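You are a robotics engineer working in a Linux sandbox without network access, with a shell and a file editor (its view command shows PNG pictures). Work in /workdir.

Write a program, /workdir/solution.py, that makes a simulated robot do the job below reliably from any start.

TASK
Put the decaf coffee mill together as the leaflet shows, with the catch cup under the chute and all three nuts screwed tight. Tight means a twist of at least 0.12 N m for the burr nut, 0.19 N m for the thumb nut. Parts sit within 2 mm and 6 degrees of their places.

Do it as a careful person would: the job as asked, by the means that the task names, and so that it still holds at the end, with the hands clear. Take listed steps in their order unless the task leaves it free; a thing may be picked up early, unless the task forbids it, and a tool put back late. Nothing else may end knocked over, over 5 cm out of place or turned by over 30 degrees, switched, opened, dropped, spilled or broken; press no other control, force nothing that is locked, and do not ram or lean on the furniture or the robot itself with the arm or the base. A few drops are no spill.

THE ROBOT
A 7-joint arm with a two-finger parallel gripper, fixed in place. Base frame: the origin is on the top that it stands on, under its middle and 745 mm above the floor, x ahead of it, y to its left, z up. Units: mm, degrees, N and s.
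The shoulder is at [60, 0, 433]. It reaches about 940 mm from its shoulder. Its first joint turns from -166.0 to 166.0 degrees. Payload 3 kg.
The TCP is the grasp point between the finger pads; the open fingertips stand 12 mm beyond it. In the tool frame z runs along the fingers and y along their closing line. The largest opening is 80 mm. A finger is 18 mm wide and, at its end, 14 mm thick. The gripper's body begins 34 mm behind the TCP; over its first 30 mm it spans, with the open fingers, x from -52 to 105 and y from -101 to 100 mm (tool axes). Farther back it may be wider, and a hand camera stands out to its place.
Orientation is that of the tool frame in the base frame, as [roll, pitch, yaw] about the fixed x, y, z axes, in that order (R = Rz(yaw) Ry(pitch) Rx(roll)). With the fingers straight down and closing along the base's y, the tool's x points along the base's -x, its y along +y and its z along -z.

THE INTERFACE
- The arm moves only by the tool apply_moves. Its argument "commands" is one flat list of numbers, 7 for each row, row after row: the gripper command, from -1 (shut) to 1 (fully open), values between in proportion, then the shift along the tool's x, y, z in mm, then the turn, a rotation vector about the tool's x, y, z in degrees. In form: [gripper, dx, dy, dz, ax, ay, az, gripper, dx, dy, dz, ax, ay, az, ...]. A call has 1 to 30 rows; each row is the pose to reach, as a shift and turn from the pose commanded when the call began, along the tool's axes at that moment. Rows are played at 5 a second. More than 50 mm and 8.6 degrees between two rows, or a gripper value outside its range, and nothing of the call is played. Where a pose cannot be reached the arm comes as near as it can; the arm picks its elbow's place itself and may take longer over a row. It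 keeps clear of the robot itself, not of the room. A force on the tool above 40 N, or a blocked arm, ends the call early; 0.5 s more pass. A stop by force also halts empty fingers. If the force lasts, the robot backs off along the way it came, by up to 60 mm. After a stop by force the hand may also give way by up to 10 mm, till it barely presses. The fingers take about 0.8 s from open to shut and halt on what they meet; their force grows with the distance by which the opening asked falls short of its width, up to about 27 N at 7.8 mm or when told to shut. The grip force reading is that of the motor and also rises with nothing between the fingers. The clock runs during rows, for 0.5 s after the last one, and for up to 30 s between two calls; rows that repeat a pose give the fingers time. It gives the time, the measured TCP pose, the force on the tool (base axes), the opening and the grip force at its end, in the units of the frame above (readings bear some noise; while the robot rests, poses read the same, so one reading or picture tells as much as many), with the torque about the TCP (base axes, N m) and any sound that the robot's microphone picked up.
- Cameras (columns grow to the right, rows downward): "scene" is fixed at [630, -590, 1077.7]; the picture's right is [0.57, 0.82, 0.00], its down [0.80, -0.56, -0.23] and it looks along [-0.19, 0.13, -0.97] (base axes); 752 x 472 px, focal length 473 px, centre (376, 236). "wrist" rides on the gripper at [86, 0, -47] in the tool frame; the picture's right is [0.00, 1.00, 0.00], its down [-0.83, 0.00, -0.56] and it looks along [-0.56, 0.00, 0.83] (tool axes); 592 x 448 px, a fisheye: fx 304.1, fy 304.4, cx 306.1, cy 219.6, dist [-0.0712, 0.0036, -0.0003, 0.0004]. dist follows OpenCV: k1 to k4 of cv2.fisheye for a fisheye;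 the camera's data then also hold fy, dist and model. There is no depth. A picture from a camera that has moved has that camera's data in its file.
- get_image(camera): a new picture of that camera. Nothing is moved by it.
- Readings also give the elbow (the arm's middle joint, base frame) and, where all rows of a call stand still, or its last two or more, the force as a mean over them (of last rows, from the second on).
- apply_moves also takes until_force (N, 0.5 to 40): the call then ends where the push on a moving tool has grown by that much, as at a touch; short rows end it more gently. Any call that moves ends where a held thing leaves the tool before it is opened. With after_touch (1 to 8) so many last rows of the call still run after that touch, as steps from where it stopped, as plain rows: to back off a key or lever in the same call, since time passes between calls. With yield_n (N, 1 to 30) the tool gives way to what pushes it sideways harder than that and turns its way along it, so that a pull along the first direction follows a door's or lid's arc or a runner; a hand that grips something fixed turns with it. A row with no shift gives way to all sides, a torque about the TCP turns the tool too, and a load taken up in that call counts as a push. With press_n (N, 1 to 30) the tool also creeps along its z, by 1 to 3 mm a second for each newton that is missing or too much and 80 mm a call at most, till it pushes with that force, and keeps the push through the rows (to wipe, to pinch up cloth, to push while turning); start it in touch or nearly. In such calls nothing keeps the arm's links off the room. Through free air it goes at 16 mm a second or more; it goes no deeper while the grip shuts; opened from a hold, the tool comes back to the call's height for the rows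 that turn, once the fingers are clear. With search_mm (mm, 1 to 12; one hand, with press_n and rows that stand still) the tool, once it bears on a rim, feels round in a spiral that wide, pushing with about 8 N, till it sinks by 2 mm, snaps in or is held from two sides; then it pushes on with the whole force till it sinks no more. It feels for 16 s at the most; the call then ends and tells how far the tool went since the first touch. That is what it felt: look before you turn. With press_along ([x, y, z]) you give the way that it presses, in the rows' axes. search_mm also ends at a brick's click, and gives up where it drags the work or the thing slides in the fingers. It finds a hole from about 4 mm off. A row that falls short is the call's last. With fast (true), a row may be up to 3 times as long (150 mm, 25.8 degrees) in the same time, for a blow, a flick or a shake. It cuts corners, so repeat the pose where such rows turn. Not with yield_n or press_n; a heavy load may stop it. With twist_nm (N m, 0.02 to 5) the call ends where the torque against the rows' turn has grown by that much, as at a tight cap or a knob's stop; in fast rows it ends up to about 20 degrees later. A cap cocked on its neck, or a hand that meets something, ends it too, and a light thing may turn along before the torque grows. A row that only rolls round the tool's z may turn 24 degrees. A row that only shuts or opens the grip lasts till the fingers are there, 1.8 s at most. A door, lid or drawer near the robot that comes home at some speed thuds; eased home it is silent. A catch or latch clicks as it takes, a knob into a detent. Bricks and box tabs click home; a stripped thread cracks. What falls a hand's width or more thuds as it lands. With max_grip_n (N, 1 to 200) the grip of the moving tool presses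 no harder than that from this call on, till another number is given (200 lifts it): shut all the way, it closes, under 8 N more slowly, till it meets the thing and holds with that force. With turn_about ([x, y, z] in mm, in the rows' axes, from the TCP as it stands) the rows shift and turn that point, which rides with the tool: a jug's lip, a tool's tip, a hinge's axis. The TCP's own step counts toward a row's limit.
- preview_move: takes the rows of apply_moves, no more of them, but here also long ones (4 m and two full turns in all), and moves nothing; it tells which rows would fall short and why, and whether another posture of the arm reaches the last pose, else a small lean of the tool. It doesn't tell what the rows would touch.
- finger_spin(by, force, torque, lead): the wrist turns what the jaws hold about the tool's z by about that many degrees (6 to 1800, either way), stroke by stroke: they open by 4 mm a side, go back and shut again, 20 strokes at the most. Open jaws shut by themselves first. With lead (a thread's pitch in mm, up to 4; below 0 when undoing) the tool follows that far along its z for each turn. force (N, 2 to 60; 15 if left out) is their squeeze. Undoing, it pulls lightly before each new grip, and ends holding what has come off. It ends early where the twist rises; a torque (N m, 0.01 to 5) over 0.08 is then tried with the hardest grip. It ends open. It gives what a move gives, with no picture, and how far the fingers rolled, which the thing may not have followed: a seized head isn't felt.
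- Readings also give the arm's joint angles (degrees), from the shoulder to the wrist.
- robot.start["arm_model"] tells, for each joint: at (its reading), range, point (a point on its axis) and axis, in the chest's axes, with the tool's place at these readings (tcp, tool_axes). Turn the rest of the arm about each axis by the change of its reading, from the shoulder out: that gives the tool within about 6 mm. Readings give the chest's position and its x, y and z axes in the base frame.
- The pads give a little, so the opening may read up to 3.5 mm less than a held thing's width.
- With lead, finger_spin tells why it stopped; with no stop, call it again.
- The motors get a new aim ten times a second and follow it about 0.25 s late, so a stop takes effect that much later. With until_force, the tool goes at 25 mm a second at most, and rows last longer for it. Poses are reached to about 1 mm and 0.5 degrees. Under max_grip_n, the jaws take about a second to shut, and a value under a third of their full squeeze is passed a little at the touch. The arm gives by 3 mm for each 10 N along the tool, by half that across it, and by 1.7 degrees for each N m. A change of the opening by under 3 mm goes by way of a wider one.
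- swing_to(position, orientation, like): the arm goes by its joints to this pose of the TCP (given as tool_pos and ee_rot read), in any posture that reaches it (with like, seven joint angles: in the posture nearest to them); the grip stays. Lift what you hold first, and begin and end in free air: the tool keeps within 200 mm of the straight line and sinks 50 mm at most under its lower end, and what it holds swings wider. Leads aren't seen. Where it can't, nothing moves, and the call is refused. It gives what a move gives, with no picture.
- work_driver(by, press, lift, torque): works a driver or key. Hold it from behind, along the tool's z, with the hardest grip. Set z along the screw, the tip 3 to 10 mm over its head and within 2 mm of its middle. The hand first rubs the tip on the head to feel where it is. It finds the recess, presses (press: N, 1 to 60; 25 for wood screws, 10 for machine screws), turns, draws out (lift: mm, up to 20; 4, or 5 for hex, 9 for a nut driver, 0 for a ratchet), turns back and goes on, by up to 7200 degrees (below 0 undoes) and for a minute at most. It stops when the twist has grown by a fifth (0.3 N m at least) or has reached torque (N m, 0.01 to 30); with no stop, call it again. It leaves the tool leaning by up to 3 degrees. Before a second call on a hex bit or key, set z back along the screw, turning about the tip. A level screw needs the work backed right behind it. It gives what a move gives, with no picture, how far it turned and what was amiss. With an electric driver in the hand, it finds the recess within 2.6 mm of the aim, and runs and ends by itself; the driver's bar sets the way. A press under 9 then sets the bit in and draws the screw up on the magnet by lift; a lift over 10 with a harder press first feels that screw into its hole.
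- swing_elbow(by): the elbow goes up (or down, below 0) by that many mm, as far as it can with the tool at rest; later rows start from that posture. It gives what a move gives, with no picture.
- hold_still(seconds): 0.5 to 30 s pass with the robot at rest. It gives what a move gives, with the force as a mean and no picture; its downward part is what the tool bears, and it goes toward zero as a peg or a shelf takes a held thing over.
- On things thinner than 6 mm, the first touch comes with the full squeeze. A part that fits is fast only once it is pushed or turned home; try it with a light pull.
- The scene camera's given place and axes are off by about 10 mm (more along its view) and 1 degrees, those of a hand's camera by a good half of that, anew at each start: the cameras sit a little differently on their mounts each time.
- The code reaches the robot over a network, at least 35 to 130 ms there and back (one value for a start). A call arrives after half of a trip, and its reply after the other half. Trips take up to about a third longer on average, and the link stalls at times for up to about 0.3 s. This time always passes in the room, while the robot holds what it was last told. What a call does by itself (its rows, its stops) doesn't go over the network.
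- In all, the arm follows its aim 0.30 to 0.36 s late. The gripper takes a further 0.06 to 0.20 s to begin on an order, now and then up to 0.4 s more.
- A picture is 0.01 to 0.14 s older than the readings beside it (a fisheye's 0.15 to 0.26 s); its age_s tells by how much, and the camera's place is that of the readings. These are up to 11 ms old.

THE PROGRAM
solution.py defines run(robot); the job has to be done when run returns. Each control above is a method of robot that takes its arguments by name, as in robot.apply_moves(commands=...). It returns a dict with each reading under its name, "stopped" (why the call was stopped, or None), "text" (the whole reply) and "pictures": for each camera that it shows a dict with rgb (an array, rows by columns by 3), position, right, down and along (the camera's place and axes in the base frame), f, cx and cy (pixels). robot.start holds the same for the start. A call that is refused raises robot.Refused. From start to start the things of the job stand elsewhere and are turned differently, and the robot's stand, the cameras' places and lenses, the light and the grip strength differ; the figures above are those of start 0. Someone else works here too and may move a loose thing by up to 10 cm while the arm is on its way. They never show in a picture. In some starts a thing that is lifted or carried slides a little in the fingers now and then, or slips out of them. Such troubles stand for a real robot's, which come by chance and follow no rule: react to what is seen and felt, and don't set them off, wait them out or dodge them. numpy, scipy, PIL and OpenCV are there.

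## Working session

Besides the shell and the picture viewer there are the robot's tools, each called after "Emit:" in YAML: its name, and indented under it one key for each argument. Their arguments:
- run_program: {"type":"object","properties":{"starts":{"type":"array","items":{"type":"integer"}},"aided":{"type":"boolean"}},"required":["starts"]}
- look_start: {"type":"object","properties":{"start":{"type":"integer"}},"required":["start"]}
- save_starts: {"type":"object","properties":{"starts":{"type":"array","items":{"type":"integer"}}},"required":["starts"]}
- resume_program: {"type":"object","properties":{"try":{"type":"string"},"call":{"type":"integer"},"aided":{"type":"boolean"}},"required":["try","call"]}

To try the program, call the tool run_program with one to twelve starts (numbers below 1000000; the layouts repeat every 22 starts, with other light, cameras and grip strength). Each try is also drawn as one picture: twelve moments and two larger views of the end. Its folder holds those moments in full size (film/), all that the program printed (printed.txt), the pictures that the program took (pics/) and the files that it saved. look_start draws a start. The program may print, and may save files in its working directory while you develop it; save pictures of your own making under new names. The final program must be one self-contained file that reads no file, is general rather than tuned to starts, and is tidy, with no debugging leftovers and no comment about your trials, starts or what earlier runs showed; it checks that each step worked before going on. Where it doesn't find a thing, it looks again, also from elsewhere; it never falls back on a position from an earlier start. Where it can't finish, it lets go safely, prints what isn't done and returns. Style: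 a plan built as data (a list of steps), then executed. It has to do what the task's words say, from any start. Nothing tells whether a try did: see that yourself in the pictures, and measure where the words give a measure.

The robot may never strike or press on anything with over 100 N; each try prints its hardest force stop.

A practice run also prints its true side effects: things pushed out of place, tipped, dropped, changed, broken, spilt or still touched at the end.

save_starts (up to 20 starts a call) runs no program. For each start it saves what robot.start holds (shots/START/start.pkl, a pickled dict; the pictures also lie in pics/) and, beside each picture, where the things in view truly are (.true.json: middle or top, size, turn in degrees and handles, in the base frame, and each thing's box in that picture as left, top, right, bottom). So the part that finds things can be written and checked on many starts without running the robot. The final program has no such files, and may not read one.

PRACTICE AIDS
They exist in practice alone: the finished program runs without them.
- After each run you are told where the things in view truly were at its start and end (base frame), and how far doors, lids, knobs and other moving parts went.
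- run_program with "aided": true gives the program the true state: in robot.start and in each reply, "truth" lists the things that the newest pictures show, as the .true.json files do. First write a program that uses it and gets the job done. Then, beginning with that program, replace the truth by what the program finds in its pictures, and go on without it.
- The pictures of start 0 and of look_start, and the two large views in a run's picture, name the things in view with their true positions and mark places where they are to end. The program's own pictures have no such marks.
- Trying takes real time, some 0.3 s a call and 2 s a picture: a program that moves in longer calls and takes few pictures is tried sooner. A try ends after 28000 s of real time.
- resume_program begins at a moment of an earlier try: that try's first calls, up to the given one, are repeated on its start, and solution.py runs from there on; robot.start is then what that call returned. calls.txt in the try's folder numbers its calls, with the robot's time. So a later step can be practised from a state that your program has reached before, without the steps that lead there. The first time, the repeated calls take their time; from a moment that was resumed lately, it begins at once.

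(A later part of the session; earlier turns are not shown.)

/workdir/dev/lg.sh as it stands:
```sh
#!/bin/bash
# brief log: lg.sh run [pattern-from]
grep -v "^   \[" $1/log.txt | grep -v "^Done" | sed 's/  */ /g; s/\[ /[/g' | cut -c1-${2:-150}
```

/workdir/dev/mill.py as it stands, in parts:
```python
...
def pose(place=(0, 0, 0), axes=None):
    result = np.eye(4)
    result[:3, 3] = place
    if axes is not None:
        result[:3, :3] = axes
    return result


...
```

```bash
cd /workdir; cat > dev/lf.sh <<'EOF'
#!/bin/bash
# full log, compact: reads stdin
sed 's/  */ /g; s/\[ /[/g; s/ \]/]/g; s/ e=[^]]*]//; s/Tz=[^ ]*//; s/np.float64//g; s/swing_to was refused: //; s/the commanded pose.*//; s/max_grip_n/g/; s/until_force/uf/' | sed -E '/swing/s/F=\[[^]]*\]//' | cut -c1-${1:-170}
EOF
chmod +x dev/lf.sh; tail -7 runs/018_start38/log.txt | dev/lf.sh; echo; tail -4 runs/018_start28/log.txt | dev/lf.sh; echo; grep -h "search\|prepare" runs/018_*/log.txt | grep -v search_mm | dev/lf.sh 420 | sed "s/[()',]//g"; grep -c '!!' runs/018_*/log.txt
```

```text
 [265.7] apply p=[332.83 409.43 192.24] tilt=3.1 w=28.3 F=[0.2 -0.4 -1.1]  {'uf': 5} 
 [270.5] apply p=[332.03 409.43 156.04] tilt=3.1 w=28.3 F=[0.6 0. 0.3]  {'uf': 5} stopped in row 21: TOUCH
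 [271.9] apply p=[331.73 408.53 155.94] tilt=3.1 w=38.4 F=[-0.7 -0.2 0.2]  {'g': 200} 
 [273.9] apply p=[332.33 409.03 207.64] tilt=3.1 w=38.4 F=[0.9 -0.2 -0.5]  
 look_at_seat [-0. -0. -0.1] z 142.9 cone burr [332.9 410.4 152.9] tilt 0.1 sc 0.75 pic41 TRUE d=[-0.9 -0.4 -0.9] tilt 0
Done: slide the cone burr onto the shaft
== screw the burr nut onto the shaft cpu 108

 [288.8] apply p=[437.92 -21.64 207.24] tilt=5.1 w=38.6 F=[-0.3 -0.9 0.7]  
 look_at_seat [0. 0.1 -0.1] z 142.4 cone burr [437.9 -21.4 152.4] tilt 0.1 sc 0.66 pic42 TRUE d=[0.1 0.4 -0.4] tilt 0
Done: slide the cone burr onto the shaft
== screw the burr nut onto the shaft cpu 107

 search 42s: [bridge plate 1.05 0 hopper 1.18 0 burr chamber 1.01 0 sweeper wheel 1.07 0 ring burr 1.0 6 thumb nut 1.01 0 cone burr 0.98 0 thumb nut 0.96 1 burr nut 1.02 0 spring 0.93 0 spring 0.92 0 catch cup 0.91 90 hopper lid 0.9 6 missing []]
 prepare 93s: 
 search 3s: [catch cup 0.97 90 missing []]
 search 1s: [sweeper wheel 0.98 25 missing []]
 search 40s: [bridge plate 1.07 0 burr chamber 1.07 17 hopper 1.18 0 catch cup 1.02 0 ring burr 1.07 1 hopper lid 0.97 0 sweeper wheel 1.04 0 thumb nut 1.02 0 cone burr 0.97 0 spring 1.07 0 spring 1.07 0 thumb nut 0.9 32 missing [burr nut]]
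 prepare 83s: 
 search 36s: [bridge plate 0.99 0 burr chamber 1.03 0 hopper 1.1 8 hopper lid 0.99 0 ring burr 0.99 0 cone burr 1.0 0 sweeper wheel 0.91 14 thumb nut 0.91 0 thumb nut 0.9 24 spring 0.99 0 burr nut 0.93 0 missing [catch cup spring]]
 prepare 109s: 
 search 6s: [catch cup 0.95 0 spring 0.99 0 missing []]
 search 1s: [thumb nut 1.04 0 missing []]
 search 1s: [thumb nut 1.07 0 missing []]
 search 42s: [bridge plate 1.02 1 burr chamber 1.04 0 catch cup 0.94 0 hopper lid 0.99 0 ring burr 0.98 0 sweeper wheel 0.95 0 thumb nut 1.0 1 cone burr 0.94 0 thumb nut 0.93 0 spring 0.91 0 hopper 0.92 76 spring 0.94 90 missing [burr nut]]
 prepare 85s: 
runs/018_start27/log.txt:1
runs/018_start28/log.txt:0
runs/018_start29/log.txt:0
runs/018_start38/log.txt:0
```

```bash
cd /workdir; grep -n -B12 -A22 "does not get tight" runs/018_start27/log.txt | dev/lf.sh 210
```

```text
398- [1543.3] swing p=[370.98 -25.85 223.54] tilt=0.1 w=25.2   dq=1 q=[-4 -13 0 172 0 21 -184] 
399- look_in_hand (0s): moved [-0. 0. -0.] turned [-0. -0. 0.] thumb nut [371.2 -26. 211.6] tilt 0.3 sc 0.46 pic131 TRUE d=[0.8 1. 4.4] tilt 180
400- [1546.2] apply p=[372. -25.63 208.61] tilt=0.1 w=25.2 F=[-0.3 0.8 0.1]  {'uf': 5} 
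401- [1548.3] apply p=[371.3 -26.13 197.21] tilt=0.1 w=25.2 F=[-0.4 0.4 -0.5]  {'uf': 5} 
402- [1605.4] finge p=[371.2 -26.03 194.31] tilt=0.4 w=39.0 F=[0.2 0.1 0.2]  {'by': 900, 'lead': 1.25, 'torque': 0.27} fingers rolled: 900.0 | strokes: 6
403- [1674.6] finge p=[371.3 -25.93 193.81] tilt=0.9 w=38.1 F=[-0.2 -0.2 0.7]  {'by': 900, 'lead': 1.25, 'torque': 0.27} fingers rolled: 900.0 | strokes: 7
404- [1742.8] finge p=[371.6 -25.73 193.21] tilt=1.8 w=38.2 F=[0.5 0.3 -0.6]  {'by': 900, 'lead': 1.25, 'torque': 0.27} fingers rolled: 900.0 | strokes: 7
405- [1810.6] finge p=[371.8 -25.53 195.01] tilt=2.9 w=38.1 F=[1. -1.5 0.7]  {'by': 900, 'lead': 1.25, 'torque': 0.27} fingers rolled: 900.0 | strokes: 7
406- [1878.3] finge p=[370.7 -24.83 195.11] tilt=3.0 w=38.1 F=[0.2 -0.1 -0.2]  {'by': 900, 'lead': 1.25, 'torque': 0.27} fingers rolled: 900.0 | strokes: 7
407- [1938.5] finge p=[371.1 -25.53 195.41] tilt=3.0 w=38.1 F=[-0.2 0.1 0.1]  {'by': 900, 'lead': 1.25, 'torque': 0.27} fingers rolled: 870.0 | strokes: 6
408- [2007.7] finge p=[371.3 -25.53 195.41] tilt=3.0 w=38.1 F=[0. -0.6 0.]  {'by': 900, 'lead': 1.25, 'torque': 0.27} fingers rolled: 900.0 | strokes: 6
409- [2009.1] apply p=[371.2 -25.53 223.61] tilt=3.0 w=38.1 F=[-0.3 0.2 0.]  
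410:Trouble: the thumb nut does not get tight
411- look_at_seat [0.1 -0.3 -0.6] z 171.4 thumb nut [371.6 -26. 178.4] tilt 0.1 sc 0.83 pic132 TRUE d=[0.4 0. 3.6] tilt 179
412- [2018.3] swing p=[383.28 -19.62 265.47] tilt=10.1 w=38.1   dq=0 q=[-3 -16 0 162 -3 43 46] 
413- [2023.1] swing p=[383.33 -31.71 265.36] tilt=10.3 w=38.1   dq=2 q=[-4 -16 -2 162 1 44 -52] 
414- [2027.5] swing p=[398.63 -22.26 261.82] tilt=17.1 w=38.1   dq=2 q=[0 -9 -2 155 -6 50 -131] 
415- look_at_seat [0. -0.3 -1.] z 171.0 thumb nut [371.6 -26. 178.] tilt 0.1 sc 0.91 pic135 TRUE d=[0.4 0. 4.] tilt 179
416- direct (6s): hold lean 0 at [0. 0. 19.] c1.2 pick lean 0 c0.9 o41.7 put lean 0 c0.7
417- [2035.4] apply p=[398.23 -22.74 261.69] tilt=17.1 w=41.2 F=[0.6 -0.1 0.5]  {'g': 200} 
418- [2037.4] swing p=[371.63 -25.54 235.29] tilt=0.1 w=41.2   dq=0 q=[-5 -16 0 172 0 24 -95] 
419- take [-0.3 -0.4 -0.] z 171.0 thumb nut [371.3 -26.4 178.] tilt 0.1 sc 0.87 pic136 TRUE d=[0.7 0.4 4.] tilt 179
420- [2041.3] apply p=[371.18 -26.65 190.09] tilt=0.1 w=41.2 F=[-0.4 0.2 -0.1]  {'uf': 5} 
421- [2043.4] apply p=[371.18 -26.75 189.89] tilt=0.1 w=24.9 F=[0.3 0. 0.8]  {'g': 26} 
422- [2063.8] finge p=[371.48 -25.95 195.79] tilt=0.2 w=25.2 F=[-0.1 0.3 -0.3]  {'by': -900, 'lead': -1.25, 'torque': 0.5} fingers rolled: -280.0 | strokes: 3 | stopped: it has come off its thread and is still 
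423- [2064.9] apply p=[371.48 -25.95 195.59] tilt=0.2 w=24.8 F=[0.3 0.2 -0.7]  {'g': 26} 
424- !! apply_moves was refused: row 1 steps farther than a row can; nothing moved 0 0
425-Trouble: apply_moves was refused: row 1 steps farther than a row can; nothing moved
426- parking (0s): lean 0 at [650. -149. 31.] tilt 0
427- [2069.1] swing p=[383.78 -31.95 195.69] tilt=1.1 w=24.0   dq=16 q=[8 -4 -15 169 -5 16 -188] stopped: the force on the tool passed its limit at 40 N (the readings are from after the stop); 
428- parking (0s): lean 0 at [650. -149. 31.] tilt 0
429- [2072.5] swing p=[399.78 -41.95 201.29] tilt=0.8 w=23.9   dq=15 q=[8 -3 -16 166 -4 18 -186] stopped: the force on the tool passed its limit at 40 N (the readings are from after the stop); 
430- parking (0s): lean 0 at [650. -149. 31.] tilt 0
431- [2076.6] swing p=[434.88 -60.25 204.19] tilt=2.0 w=4.4   dq=30 q=[5 1 -14 159 -4 20 -175] stopped: the held thing left the tool; 
432- [2078.3] apply p=[431.78 -58.25 186.39] tilt=1.8 w=0.1 F=[-0.2 -0.7 1.7]  {'uf': 3} stopped in row 3: TOUCH
```

```bash
cd /workdir; dev/lg.sh runs/018_start27 160 | sed -n '/catch cup into/,/cone/p' | sed 's/moved \[[-0. 1]*\] turned \[[-0. 1]*\]//'; dev/lg.sh runs/018_start27 160 | sed -n '/nut onto the right/,$p' | head -12| sed 's/moved \[[-0. 1]*\] turned \[[-0. 1]*\]//'
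```

```text
== set the catch cup into its ring cpu 94
 examine (1s): catch cup [757.4 -297.4 26.1] tilt 90.0 sc 0.94 pic26 TRUE d=[0.6 0.4 -0.1] tilt 90
 direct (1s): hold lean -50 at [2.3 0. 42.43] c1.0 pick lean 38 c1.3 o68 put lean -50 c1.3
 take [-0. 0.3 0. ] z 26.1 catch cup [757.4 -297.1 26.1] tilt 90.0 sc 0.08 pic27 TRUE d=[41.6 37.1 -0.1] tilt 90
Trouble: the catch cup is no longer where it was
 examine (3s): None
 search (3s): [('catch cup', np.float64(0.97), 90), 'missing', []]
 examine (1s): catch cup [798.3 -260.6 26.1] tilt 90.0 sc 0.95 pic37 TRUE d=[0.7 0.6 -0.1] tilt 90
 direct (0s): None
 by_parking (1s): hold lean -95 at [2.99 -0. 24.24] c1.0 pick lean -5 c0.0 o68 put lean -5 c0.0
 take [0.6 -0.3 0. ] z 26.1 catch cup [798.9 -260.8 26.1] tilt 90.0 sc 0.93 pic38 TRUE d=[0.1 0.8 -0.1] tilt 90
 look_in_hand (0s): moved [-0. 0. -0.1] turned [0. 0. 0.2] catch cup [798.4 -260.7 70.8] tilt 90.0 sc 0.85 pic39 TRUE d=[-0.4 0.7 -0.8] tilt 90
 parking (0s): lean -5 at [613. -251. 41.] tilt 90
 look_in_hand (0s):  catch cup [607. -248.1 83.3] tilt 89.9 sc 0.78 pic40 TRUE d=[1. 0.1 -0.3] tilt 90
 examine (2s): catch cup [607.2 -249.9 38.1] tilt 90.0 sc 0.94 pic43 TRUE d=[0.8 -0.1 -0.1] tilt 90
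 direct (7s): None
 by_parking (4s): hold lean 65 at [-2.72 0. 41.77] c1.0 pick lean -24 c1.0 o68 put lean 50 c1.2
 take [-0.1 0. -0. ] z 38.1 catch cup [607. -249.9 38.1] tilt 90.0 sc 0.92 pic44 TRUE d=[1. -0.1 -0.1] tilt 90
 look_in_hand (0s): moved [0. -0.1 0. ] turned [0.1 0. 0.2] catch cup [607.6 -249.6 82.2] tilt 90.0 sc 0.86 pic45 TRUE d=[0.4 0.6 -0.2] tilt 91
 parking (0s): lean 50 at [537. 49. 60.] tilt 15
 look_in_hand (0s):  catch cup [538.1 49.3 93.3] tilt 15.3 sc 1.00 pic46 TRUE d=[-1.1 0.7 0.7] tilt 16
 examine (2s): catch cup [544.1 48.7 43. ] tilt 0.0 sc 0.94 pic49 TRUE d=[-0.1 0.3 -0. ] tilt 0
 direct (5s): hold lean -5 at [0.26 0. 59.49] c1.0 pick lean -5 c0.0 o68 put lean -5 c0.6
 take [-0.3 -0.3 0. ] z 12.0 catch cup [543.8 48.4 43. ] tilt 0.0 sc 0.97 pic50 TRUE d=[0.2 0.6 -0. ] tilt 0
 look_in_hand (0s): moved [-0.1 0. -1.9] turned [-0. 1.3 -0. ] catch cup [543.6 47.9 90.7] tilt 1.3 sc 0.86 pic51 TRUE d=[0.4 0.1 -1.7] tilt 0
 look_in_hand (0s):  catch cup [454. -6.5 81.6] tilt 1.1 sc 0.95 pic52 TRUE d=[0. 0.5 -1.6] tilt 0
 look_at_seat [-0.1 0. -0.6] z 27.4 catch cup [453.5 -6. 58.4] tilt 0.1 sc 0.95 pic53 TRUE d=[0.5 1. -0.4] tilt 0
== slide the sweeper wheel onto the shaft cpu 135
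 examine (1s): sweeper wheel [507.2 113. 19.9] tilt 0.0 sc 1.06 pic56 TRUE d=[0.8 -0. 0.1] tilt 0
 direct (2s): hold lean 0 at [0. 0. 21.5] c1.4 pick lean 0 c0.0 o34 put lean 0 c0.4
 take [-0.3 -0.1 0. ] z 12.0 sweeper wheel [506.9 112.9 19.9] tilt 0.0 sc 1.04 pic57 TRUE d=[1.1 0.1 0.1] tilt 0
 look_in_hand (0s):  sweeper wheel [507. 113. 65.] tilt 0.0 sc 0.91 pic58 TRUE d=[1. -0. -0.] tilt 0
Trouble: the arm was stopped on its way: the held thing left the tool; the commanded pose is now the measured one
 search (1s): [('sweeper wheel', np.float64(0.98), 25), 'missing', []]
 examine (3s): sweeper wheel [496.8 -72. 28.3] tilt 24.3 sc 1.02 pic65 TRUE d=[0.2 -0. -0.3] tilt 24
 direct (8s): hold lean 0 at [0. 0. 21.5] c1.4 pick lean 24 c1.1 o34 put lean 0 c0.4
 take [0.1 -0.2 0. ] z 21.1 sweeper wheel [496.9 -72.2 28.3] tilt 24.3 sc 1.03 pic66 TRUE d=[0.1 0.2 -0.3] tilt 24
 look_in_hand (0s):  sweeper wheel [496.7 -71.1 74.4] tilt 24.3 sc 0.85 pic67 TRUE d=[0.3 0.1 -0.4] tilt 25
 look_in_hand (0s):  sweeper wheel [402.7 -57. 201.8] tilt 0.2 sc 0.88 pic68 TRUE d=[0.3 1. -0.8] tilt 1
 look_at_seat [-0. -0. 0.8] z 126.8 sweeper wheel [402.6 -56.9 134.6] tilt 0.1 sc 0.80 pic69 TRUE d=[0.4 0.9 -0.6] tilt 0
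== slide the cone burr onto the shaft cpu 161
== screw a thumb nut onto the right post cpu 251
 examine (2s): thumb nut [439.9 257.6 3.3] tilt 0.0 sc 1.00 pic128 TRUE d=[0.1 0.4 3.7] tilt 180
 direct (2s): hold lean 0 at [0. 0. 19.] c1.2 pick lean 0 c0.0 o41.7 put lean 0 c0.7
 take [0.2 0.4 0. ] z -3.7 thumb nut [440.1 258. 3.3] tilt 0.0 sc 0.94 pic129 TRUE d=[-0.1 0. 3.7] tilt 180
 look_in_hand (0s):  thumb nut [439.3 257.3 49. ] tilt 0.1 sc 0.55 pic130 TRUE d=[-0.3 0.7 4. ] tilt 180
 look_in_hand (0s):  thumb nut [371.2 -26. 211.6] tilt 0.3 sc 0.46 pic131 TRUE d=[0.8 1. 4.4] tilt 180
Trouble: the thumb nut does not get tight
 look_at_seat [0.1 -0.3 -0.6] z 171.4 thumb nut [371.6 -26. 178.4] tilt 0.1 sc 0.83 pic132 TRUE d=[0.4 0. 3.6] tilt 179
 look_at_seat [0. -0.3 -1. ] z 171.0 thumb nut [371.6 -26. 178. ] tilt 0.1 sc 0.91 pic135 TRUE d=[0.4 0. 4. ] tilt 179
 direct (6s): hold lean 0 at [0. 0. 19.] c1.2 pick lean 0 c0.9 o41.7 put lean 0 c0.7
 take [-0.3 -0.4 -0. ] z 171.0 thumb nut [371.3 -26.4 178. ] tilt 0.1 sc 0.87 pic136 TRUE d=[0.7 0.4 4. ] tilt 179
 !! apply_moves was refused: row 1 steps farther than a row can; nothing moved 0 0
```

```bash
cd /workdir; wc -l src/*.py dev/*.py dev/*.sh; ls runs | tail -20; cat src/a_geometry.py
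```

```text
   288 src/a_geometry.py
    54 src/b_models.py
    74 src/c_parts.py
   295 src/d_sight.py
   211 src/e_find.py
   204 src/f_arm.py
   297 src/g_cell.py
   318 src/h_grasp.py
   280 src/i_hands.py
    51 src/j_plan.py
     5 dev/build.py
    50 dev/data.py
    17 dev/f1.py
    30 dev/f2.py
    20 dev/f3.py
    29 dev/f4.py
    27 dev/g1.py
    29 dev/g2.py
    12 dev/g3.py
    18 dev/g4.py
    16 dev/g5.py
    22 dev/g6.py
    36 dev/g7.py
    18 dev/g8.py
    18 dev/g9.py
     8 dev/h_known.py
    21 dev/h_log.py
    39 dev/h_low.py
     5 dev/h_quick.py
     8 dev/h_survey.py
    56 dev/h_trace.py
    51 dev/h_x1.py
    16 dev/h_x2.py
    12 dev/m1.py
    17 dev/m2.py
    25 dev/m3.py
    38 dev/m4.py
    12 dev/m5.py
    17 dev/m6.py
    18 dev/m7.py
   100 dev/meas.py
  2072 dev/mill.py
    40 dev/mini.py
    13 dev/n1.py
     8 dev/p1.py
    27 dev/p2.py
    22 dev/p3.py
    20 dev/p4.py
    36 dev/s1.py
    10 dev/t1.py
     3 dev/t2.py
    14 dev/t3.py
    12 dev/tile.py
     3 dev/lf.sh
     3 dev/lg.sh
  5145 total
009_start17
009_start18
009_start19
009_start20
009_start21
010_start11
011_start19
012_start9
013_start14
014_start14
015_start9
016_start14
016_start9
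017_start14
017_start2
017_start9
018_start27
018_start28
018_start29
018_start38
"""Puts the decaf coffee mill together.

Every thing has a small geometric model. Its outline is fitted to the hand camera's pictures to
tell where it lies, on the table or in the fingers; the same models keep the arm clear of things.
Lengths are in mm; a pose is a 4 x 4 matrix.
"""
import contextlib
import functools
import itertools
from dataclasses import dataclass

import cv2
import numpy as np
from scipy import ndimage
from scipy.sparse.csgraph import dijkstra
from scipy.spatial import ConvexHull
from scipy.spatial.transform import Rotation

X, Y, Z = np.eye(3)


# ---------------------------------------------------------------------------------------------
# Geometry
# ---------------------------------------------------------------------------------------------

def norm(v):
    return np.sqrt(np.einsum("...i,...i", v, v))


def unit(v):
    return np.asarray(v, float) / np.maximum(norm(v), 1e-12)[..., None]


def angle_between(a, b):
    return np.degrees(np.arccos(np.clip(np.sum(unit(a) * unit(b), axis=-1), -1, 1)))


def heading(degrees):
    a = np.radians(degrees)
    return np.stack([np.cos(a), np.sin(a), 0 * a], axis=-1)


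def bearing(v):
    return np.degrees(np.arctan2(v[1], v[0]))


def pose(place=(0, 0, 0), axes=None):
    result = np.eye(4)
    result[:3, 3] = place
    if axes is not None:
        result[:3, :3] = axes
    return result


def turn(axis, degrees=1.0):
    return pose(axes=Rotation.from_rotvec(np.multiply(axis, degrees), degrees=True).as_matrix())


def motions(turns, pivots, shifts):
    """Many motions at once: each a turn (a rotation vector in degrees) about a pivot, then a shift."""
    rotation = Rotation.from_rotvec(turns, degrees=True)
    result = np.tile(np.eye(4), (len(turns), 1, 1))
    result[:, :3, :3], result[:, :3, 3] = rotation.as_matrix(), pivots + shifts - rotation.apply(pivots)
    return result


def inverse(frame):
    return pose(-frame[:3, :3].T @ frame[:3, 3], frame[:3, :3].T)


def carry(frame, points):
    return np.asarray(points) @ frame[:3, :3].T + frame[:3, 3]


def into(frame, points):
    return (np.asarray(points) - frame[:3, 3]) @ frame[:3, :3]


def nudge(six):
    """The pose given by a shift and a rotation vector in degrees."""
    return pose(six[:3]) @ turn(six[3:])


def offset(start, end):
    """The shift and rotation vector that lead from one pose to another, in the first one's axes."""
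    step = inverse(start) @ end
    return np.r_[step[:3, 3], Rotation.from_matrix(step[:3, :3]).as_rotvec(degrees=True)]


def aligning(a, b):
    """The shortest turn that takes direction a to direction b."""
    axis = np.cross(a, b)
    if norm(axis) < 1e-9:
        axis = np.cross(a, X if abs(a[0]) < 0.9 else Y)
    return turn(unit(axis), angle_between(a, b))


def spaced(length, step):
    count = max(int(round(length / step)), 1)
    return (np.arange(count) + 0.5) / count


def around(half, step):
    return np.arange(-round(half / step), round(half / step) + 1) * step


def lattice(*ranges):
    """All points with the given x, y and z."""
    return np.stack(np.meshgrid(*ranges, indexing="ij"), axis=-1).astype(float)


class Round:
    """A solid of revolution about z. Its profile of (radius, height) runs anticlockwise."""

    def __init__(self, profile, at=(0, 0, 0), frame=None):
        self.frame = pose(at) if frame is None else frame
        self.start = np.array(profile, float)
        self.run = np.roll(self.start, -1, axis=0) - self.start
        self.radius = self.start[:, 0].max()
        self.low, self.high = self.start[:, 1].min(), self.start[:, 1].max()
        self.middle = carry(self.frame, [0, 0, (self.low + self.high) / 2])
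        self.reach = np.hypot(self.radius, (self.high - self.low) / 2)

    def edges(self, eye, step):
        """Points and directions along the rims and along the flanks' silhouettes."""
        eye = into(self.frame, eye)
        points, along = [], []
        for (r, z), (dr, dz) in zip(self.start, self.run):
            if r > 0:
                out = heading(360 * spaced(max(2 * np.pi * r, 8 * step), step))
                points.append(r * out + z * Z)
                along.append(np.cross(Z, out))
            if dz > 0 and r + dr / 2 > 0:
                cosine = (r + dr / dz * (eye[2] - z)) / max(norm(eye[:2]), 1e-6)
                if abs(cosine) < 0.98:
                    for side in (-1, 1):
                        out = heading(bearing(eye) + side * np.degrees(np.arccos(cosine)))
                        line = dr * out + dz * Z
                        share = spaced(norm(line), step)[:, None]
                        points.append(r * out + z * Z + share * line)
                        along.append(np.tile(unit(line), (len(share), 1)))
        return carry(self.frame, np.vstack(points)), np.vstack(along) @ self.frame[:3, :3].T

    def hit(self, eye, rays):
        """How many of its own lengths each ray from the eye runs before it meets the solid."""
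        eye, rays = into(self.frame, eye), rays @ self.frame[:3, :3]
        (r, z), (dr, dz) = self.start.T[..., None], self.run.T[..., None]
        flat = dz == 0
        slope = dr / np.where(flat, 1, dz)
        r0, r1 = r + slope * (eye[2] - z), slope * rays[:, 2]
        aa, ab, bb = np.sum(rays[:, :2] ** 2, axis=1), rays[:, :2] @ eye[:2], eye[:2] @ eye[:2]
        a, b, c = aa - r1 * r1, ab - r0 * r1, bb - r0 * r0
        with np.errstate(all="ignore"):
            root = np.sqrt(b * b - a * c)
            t = np.where(flat, (z - eye[2]) / rays[:, 2], np.stack([-b - root, -b + root]) / a)
            share = np.where(flat, (np.sqrt(aa * t * t + 2 * ab * t + bb) - r) / dr,
                             (eye[2] + t * rays[:, 2] - z) / dz)
            return np.where((share >= 0) & (share <= 1) & (t > 0), t, np.inf).min(axis=(0, 1))

    def distance(self, points):
        """Distance from the surface, below zero inside."""
        local = into(self.frame, points)
        r = norm(local[:, :2]) - self.start[:, :1]
        z = local[:, 2] - self.start[:, 1:]
        dr, dz = self.run.T[..., None]
        share = np.clip((r * dr + z * dz) / (dr * dr + dz * dz), 0, 1)
        skin = self.start[:, 0] + self.run[:, 0] / 2 > 0
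        gap = np.hypot(r - share * dr, z - share * dz)[skin].min(axis=0)
        crossings = ((z >= 0) != (z >= dz)) & ((r * dz - z * dr) * dz < 0)
        return np.where(crossings.sum(axis=0) % 2, -gap, gap)


def cylinder(radius, low, high, at=(0, 0, 0), frame=None):
    return Round([(0, low), (radius, low), (radius, high), (0, high)], at, frame)


def tube(inner, outer, low, high, at=(0, 0, 0)):
    return Round([(inner, low), (outer, low), (outer, high), (inner, high)], at)


class Box:
    """A block between two corners, with round holes (x, y, radius) along z."""

    def __init__(self, low, high, frame=np.eye(4), holes=()):
        self.frame = frame @ pose(np.add(low, high) / 2)
        self.half = np.abs(np.subtract(high, low)) / 2
        self.middle, self.reach, self.holes = self.frame[:3, 3], norm(self.half), holes

    def edges(self, eye, step):
        points, along = [], []
        for k, a, b in itertools.product(range(3), (-1, 1), (-1, 1)):
            share = 2 * spaced(2 * self.half[k], step)[:, None] - 1
            points.append((np.roll([0, a, b], k) + share * np.roll(X, k)) * self.half)
            along.append(np.tile(np.roll(X, k), (len(share), 1)))
        for x, y, r in self.holes:
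            out = heading(360 * spaced(max(2 * np.pi * r, 8 * step), step))
            points.append(r * out + (x, y, self.half[2]))
            along.append(np.cross(Z, out))
        return carry(self.frame, np.vstack(points)), np.vstack(along) @ self.frame[:3, :3].T

    def hit(self, eye, rays):
        eye, rays = into(self.frame, eye), rays @ self.frame[:3, :3] + 1e-12
        a, b = (-self.half - eye) / rays, (self.half - eye) / rays
        enter, leave = np.minimum(a, b).max(axis=1), np.maximum(a, b).min(axis=1)
        return np.where((enter < leave) & (enter > 0), enter, np.inf)

    def distance(self, points):
        local = into(self.frame, points)
        gap = np.abs(local) - self.half
        gap = norm(np.maximum(gap, 0)) + np.minimum(gap.max(axis=1), 0)
        for x, y, r in self.holes:
            gap = np.maximum(gap, r - norm(local[:, :2] - (x, y)))
        return gap


class Prism(Box):
    """A convex profile of (y, z), anticlockwise, drawn out along x."""

    def __init__(self, profile, half_width):
        super().__init__((-half_width, *np.min(profile, axis=0)), (half_width, *np.max(profile, axis=0)))
        corners = np.insert(profile, 0, 0, axis=1) - self.middle
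        runs, side = np.roll(corners, -1, axis=0) - corners, half_width * X
        self.normals = np.vstack([unit(np.cross(runs, X)), X, -X])
        self.levels = np.sum(self.normals * np.vstack([corners, side, -side]), axis=1)
        self.lines = [*zip(corners - side, runs), *zip(corners + side, runs), *((c - side, 2 * side) for c in corners)]

    def edges(self, eye, step):
        points, along = zip(*[(start + share * run, unit(run)) for start, run in self.lines
                              for share in spaced(norm(run), step)])
        return carry(self.frame, points), np.array(along)

    def hit(self, eye, rays):
        rate = rays @ self.normals.T + 1e-12
        t = (self.levels - self.normals @ into(self.frame, eye)) / rate
        enter, leave = np.where(rate < 0, t, -np.inf).max(axis=1), np.where(rate > 0, t, np.inf).min(axis=1)
        return np.where((enter < leave) & (enter > 0), enter, np.inf)

    def distance(self, points):
        return np.maximum(super().distance(points), np.max(into(self.frame, points) @ self.normals.T - self.levels, axis=1))


class Coil(Round):
    """A right-handed coil of wire, wound closer at its ends."""

    def __init__(self, radius, wire, height, turns):
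        super().__init__([(radius - wire, 0), (radius + wire, 0), (radius + wire, height), (radius - wire, height)])
        self.wire, self.turns = wire, turns

    def edges(self, eye, step):
        radius = self.radius - self.wire
        share = spaced(2 * np.pi * radius * self.turns, 1.5 * step)
        out = heading(360 * self.turns * share)
        core = radius * out + np.interp(share, (0, 0.13, 0.87, 1), (0.012, 0.07, 0.915, 0.975))[:, None] * self.high * Z
        along = unit(2 * np.pi * radius * np.cross(Z, out) + self.high / self.turns * Z)
        aside = self.wire * unit(np.cross(along, core - eye))
        return np.vstack([core - aside, core + aside]), np.vstack([along, along])

    def hit(self, eye, rays):
        return super().hit(eye, rays) + 5 * self.wire / norm(rays)


def hidden(solids, eye, points):
    """Which points the solids hide from the eye."""
    rays = points - eye
    first = np.min([solid.hit(eye, rays) for solid in solids], axis=0)
    return (1 - first) * norm(rays) > 0.4


def outline(solids, eye, step):
    """The edges of the solids that the eye sees: points and directions."""
    points, along = map(np.vstack, zip(*[solid.edges(eye, step) for solid in solids]))
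    seen = ~hidden(solids, eye, points)
    return points[seen], along[seen]


def skin(solids, step):
    """Points all over the solids' surfaces."""
    points = []
    for solid in solids:
        if isinstance(solid, Box):
            grid = lattice(*[np.linspace(-1, 1, int(2 * half / step) + 2) for half in solid.half])
            local = grid[np.abs(grid).max(axis=-1) == 1] * solid.half
        else:
            local = np.vstack([r * heading(360 * spaced(2 * np.pi * r + 3 * step, step)) + z * Z
                               for start, run in zip(solid.start, solid.run)
                               for r, z in np.linspace(start, start + run, int(norm(run) / step) + 1, False)])
        points.append(carry(solid.frame, local))
    return np.vstack(points)
```

```bash
cd /workdir; cat src/b_models.py src/c_parts.py
```

```text
# ---------------------------------------------------------------------------------------------
# Models of the things
# ---------------------------------------------------------------------------------------------

# The mill's frame: the origin is on the table under the shaft, x runs along the board, and the
# cup stands toward -y.
BOARD_TOP, BASE_TOP, DECK_TOP, BOSS_TOP, SHAFT_TOP, POST_TOP = 12, 24, 120, 125, 176, 187
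POST_X, CUP_Y = 44, -72
BOARD_MIDDLE, BOARD_HALF = np.array([0, -70, 0]), np.array([349.5, 149.5, 0])


def stud(x, top):
    return Round([(0, DECK_TOP), (4, DECK_TOP), (3.9, top - 1.7), (2.9, top), (0, top)], (x, 0, 0))


BOARD = [Box(BOARD_MIDDLE - BOARD_HALF, BOARD_MIDDLE + BOARD_HALF + BOARD_TOP * Z)]
PEGS = [cylinder(radius, BOARD_TOP, top, (x, y, 0)) for x, y, radius, top in (
    (-125, 0, 3.5, 19), (-125, -70, 3.5, 24), (-125, -140, 3.5, 19), (125, -75, 3.5, 27),
    (185, -75, 3.5, 27), (125, -145, 3.5, 19), (185, -145, 3.5, 19), (285, 10, 12.5, 20))]
RESTS = [Box((x - 4, -15, BOARD_TOP), (x + 4, 35, 24)) for x in (135, 195)]
MILL = [
    Box((-59.7, -111.5, BOARD_TOP), (59.7, 49.7, BASE_TOP)),
    tube(27, 30.6, BASE_TOP, 27.2, (0, CUP_Y, 0)),
    cylinder(37.9, BASE_TOP, 112.5),
    Box((-57.4, -35.5, 112.5), (57.4, 35.5, DECK_TOP - 0.6)),
    cylinder(22.7, DECK_TOP, BOSS_TOP - 0.3),
    stud(0, SHAFT_TOP), stud(-POST_X, POST_TOP), stud(POST_X, POST_TOP),
    Box((11, -35.7, DECK_TOP), (16, -30.7, 129)), Box((-16, -35.7, DECK_TOP), (-11, -30.7, 129)),
]
SWITCH = [Box((36, -10, 60), (46, 10, 100))]
LEAFLET = [Box((-210, 0, 0), (210, 303, -3), pose((0, -96, 3)) @ turn(X, 60))]
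LEAFLET_STAND = [Prism([(-100, 0), (100, 0), (56, 270)], 214)]
ROBOT_PLATE = [Box((-187, -130.5, 67.5), (147.5, 216, 102)), cylinder(105, 0, 67.5)]
ROBOT_TRUNK = [Round([(0, 100), (73, 100), (62, 240), (62, 480), (0, 480)], (60, 0, 0)),
               Box((-100, -97, 100), (90, 97, 130)), cylinder(45, 100, 1200, (-140, 175, 0))]

# In the tool's frame.
HAND_CAMERA = pose((86, 0, -46.6)) @ turn(Y, -34.23) @ turn(Z, 90)
HAND_BODY = [Box((-22, -101, -34), (22, 101, -48)), Box((-31, -103, -48), (31, 103, -108)),
             Box((-53, -18, -46), (-31, 18, -104)), Box((74, -16, -49), (108, 16, -84)),
             Box((31, -8, -68), (80, 8, -108))]


def fingers(opening):
    """Pad, crank and root of each finger."""
    solids = []
    for side in (turn(Z, 0), turn(Z, 180)):
        face = side @ pose((0, opening / 2, 0))
        solids += [Box((-9, 0, -6), (9, 14.5, 12), face),
                   Box((-10, -4, 0), (10, 3.5, -21), face @ pose((0, 12, -6)) @ turn(X, 31)),
                   Box((-10.5, 11, -22), (10.5, 26.5, -34), face)]
    return solids


@dataclass
class Band:
    """Where the pads can hold a part: how wide it is there, and between which heights."""
    width: float
    low: float
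    high: float
    spins: tuple = (0,)      # the hand's turns about the part's z
    shifts: tuple = (0,)     # and its shifts along the part's x


@dataclass(eq=False)
class Kind:
    """A kind of part. Its frame has the origin in the middle of its underside, and z up."""
    name: str
    solids: list
    bands: list              # the best one first
    balance: float           # the height of its centre of mass
    warm: bool = False       # brass, wood or red, as against steel or black
    clarity: float = 0.71    # the share of its outline that shows as edges in plain sight
    period: int = 0          # the turn about z after which it looks the same; 0 if it is round
    keyed: bool = False      # whether that turn matters at its place
    reversible: bool = False
    extras: tuple = ()       # solids that the fingers keep out of, but that have no outline

    def __post_init__(self):
        self.skin = skin(self.solids, 4)
        self.hull = self.skin[ConvexHull(self.skin).vertices]
        self.hull = self.hull if len(self.hull) > 8 else skin(self.solids, 7)
        self.height = self.skin[:, 2].max()
        self.middle = self.height / 2 * Z
        self.reach = norm(self.skin - self.middle).max()
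        ups = heading(np.arange(181))[:, [1, 2, 0]]
        self.poise = np.max((self.balance * Z - self.skin) @ ups.T, axis=0)
        self.rests = sorted({self.comes_to_rest(tilt) for tilt in range(0, 181, 15)})

    def comes_to_rest(self, tilt):
        """The tilt at which it ends when it is let go at the given one on level ground."""
        tilt = int(round(tilt))
        while True:
            near = np.arange(max(tilt - 3, 0), min(tilt + 4, 181))
            lowest = int(near[self.poise[near].argmin()])
            if lowest == tilt:
                return tilt
            tilt = lowest


def lathe(*profile):
    return [Round(profile)]


CUP = Kind("catch cup", lathe((0, 0), (26.1, 0), (26.1, 62), (24.6, 62), (24.6, 2), (0, 2)), [Band(52, 0, 62)], 26)
SWEEPER = Kind("sweeper wheel", lathe((4.6, 0), (21, 0), (21, 3.5), (9, 3.5), (9, 15.7), (4.6, 15.7)),
               [Band(18, 8, 16), Band(42, 0, 3.5)], 4.5, warm=True, extras=(tube(9, 20.5, 3, 8),))
CONE = Kind("cone burr", lathe((4.5, 0), (14.8, 0), (14.8, 6.5), (9.4, 20), (4.5, 20)), [Band(29.6, 0, 6.5)], 8.5)
BURR_NUT = Kind("burr nut", lathe((4.5, 0), (11, 0), (11, 12.8), (8, 15.9), (0, 15.9), (0, 15.4), (4.5, 15.4)),
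                [Band(22, 0, 12.8)], 8, clarity=0.64)
CHAMBER = Kind("burr chamber",
               [tube(24.2, 29, 0, 31.9), Prism([(-64, 3), (-27, 3), (-27, 22), (-54, 18), (-64, 10)], 9.5)],
               [Band(58, 0, 32, spins=tuple(range(0, 360, 15)))], 14.5, period=360, keyed=True)
RING = Kind("ring burr", lathe((17.5, 0), (22.6, 0), (22.6, 8), (27, 8), (27, 21.9), (16.8, 21.9)), [Band(54, 8, 22)], 12.5)
SPRING = Kind("spring", [Coil(6.5, 0.9, 46, 10)], [Band(14.8, 0, 46)], 23, clarity=0.42, period=360, reversible=True)
PLATE = Kind("bridge plate",
             [Box((-58, -28, 0), (58, 28, 7.8), holes=[(0, 0, 18), (-POST_X, 0, 4.8), (POST_X, 0, 4.8)])],
             [Band(56, 0, 8, shifts=(0, 14, -14, 30, -30, 46, -46)), Band(42.4, 0, 8, spins=(90,), shifts=(36.8, -36.8))],
             4, warm=True, clarity=0.8, period=180, keyed=True, reversible=True)
THUMB_NUT = Kind("thumb nut", lathe((4.6, 0), (7.6, 0), (7.6, 4), (12.85, 4), (12.85, 14), (4.6, 14)),
                 [Band(25.7, 4, 14)], 8.3, warm=True, clarity=0.75)
HOPPER = Kind("hopper", lathe((0, 0), (17, 0), (17, 6.7), (20.8, 6.7), (20.8, 22.2), (30, 42.6), (30, 78.9),
                              (27.5, 78.9), (0, 1)), [Band(60, 43, 79)], 40, clarity=0.62)
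LID = Kind("hopper lid", lathe((0, 0), (26, 0), (26, 7), (30, 7), (30, 11), (28.6, 12.9), (8.8, 12.9), (8.8, 29.1),
                               (6.8, 31), (0, 31)), [Band(17.6, 13, 29), Band(60, 7, 11)], 8.7, warm=True)
STOCK = [CUP, SWEEPER, CONE, BURR_NUT, CHAMBER, RING, SPRING, SPRING, PLATE, THUMB_NUT, THUMB_NUT, HOPPER, LID]
```

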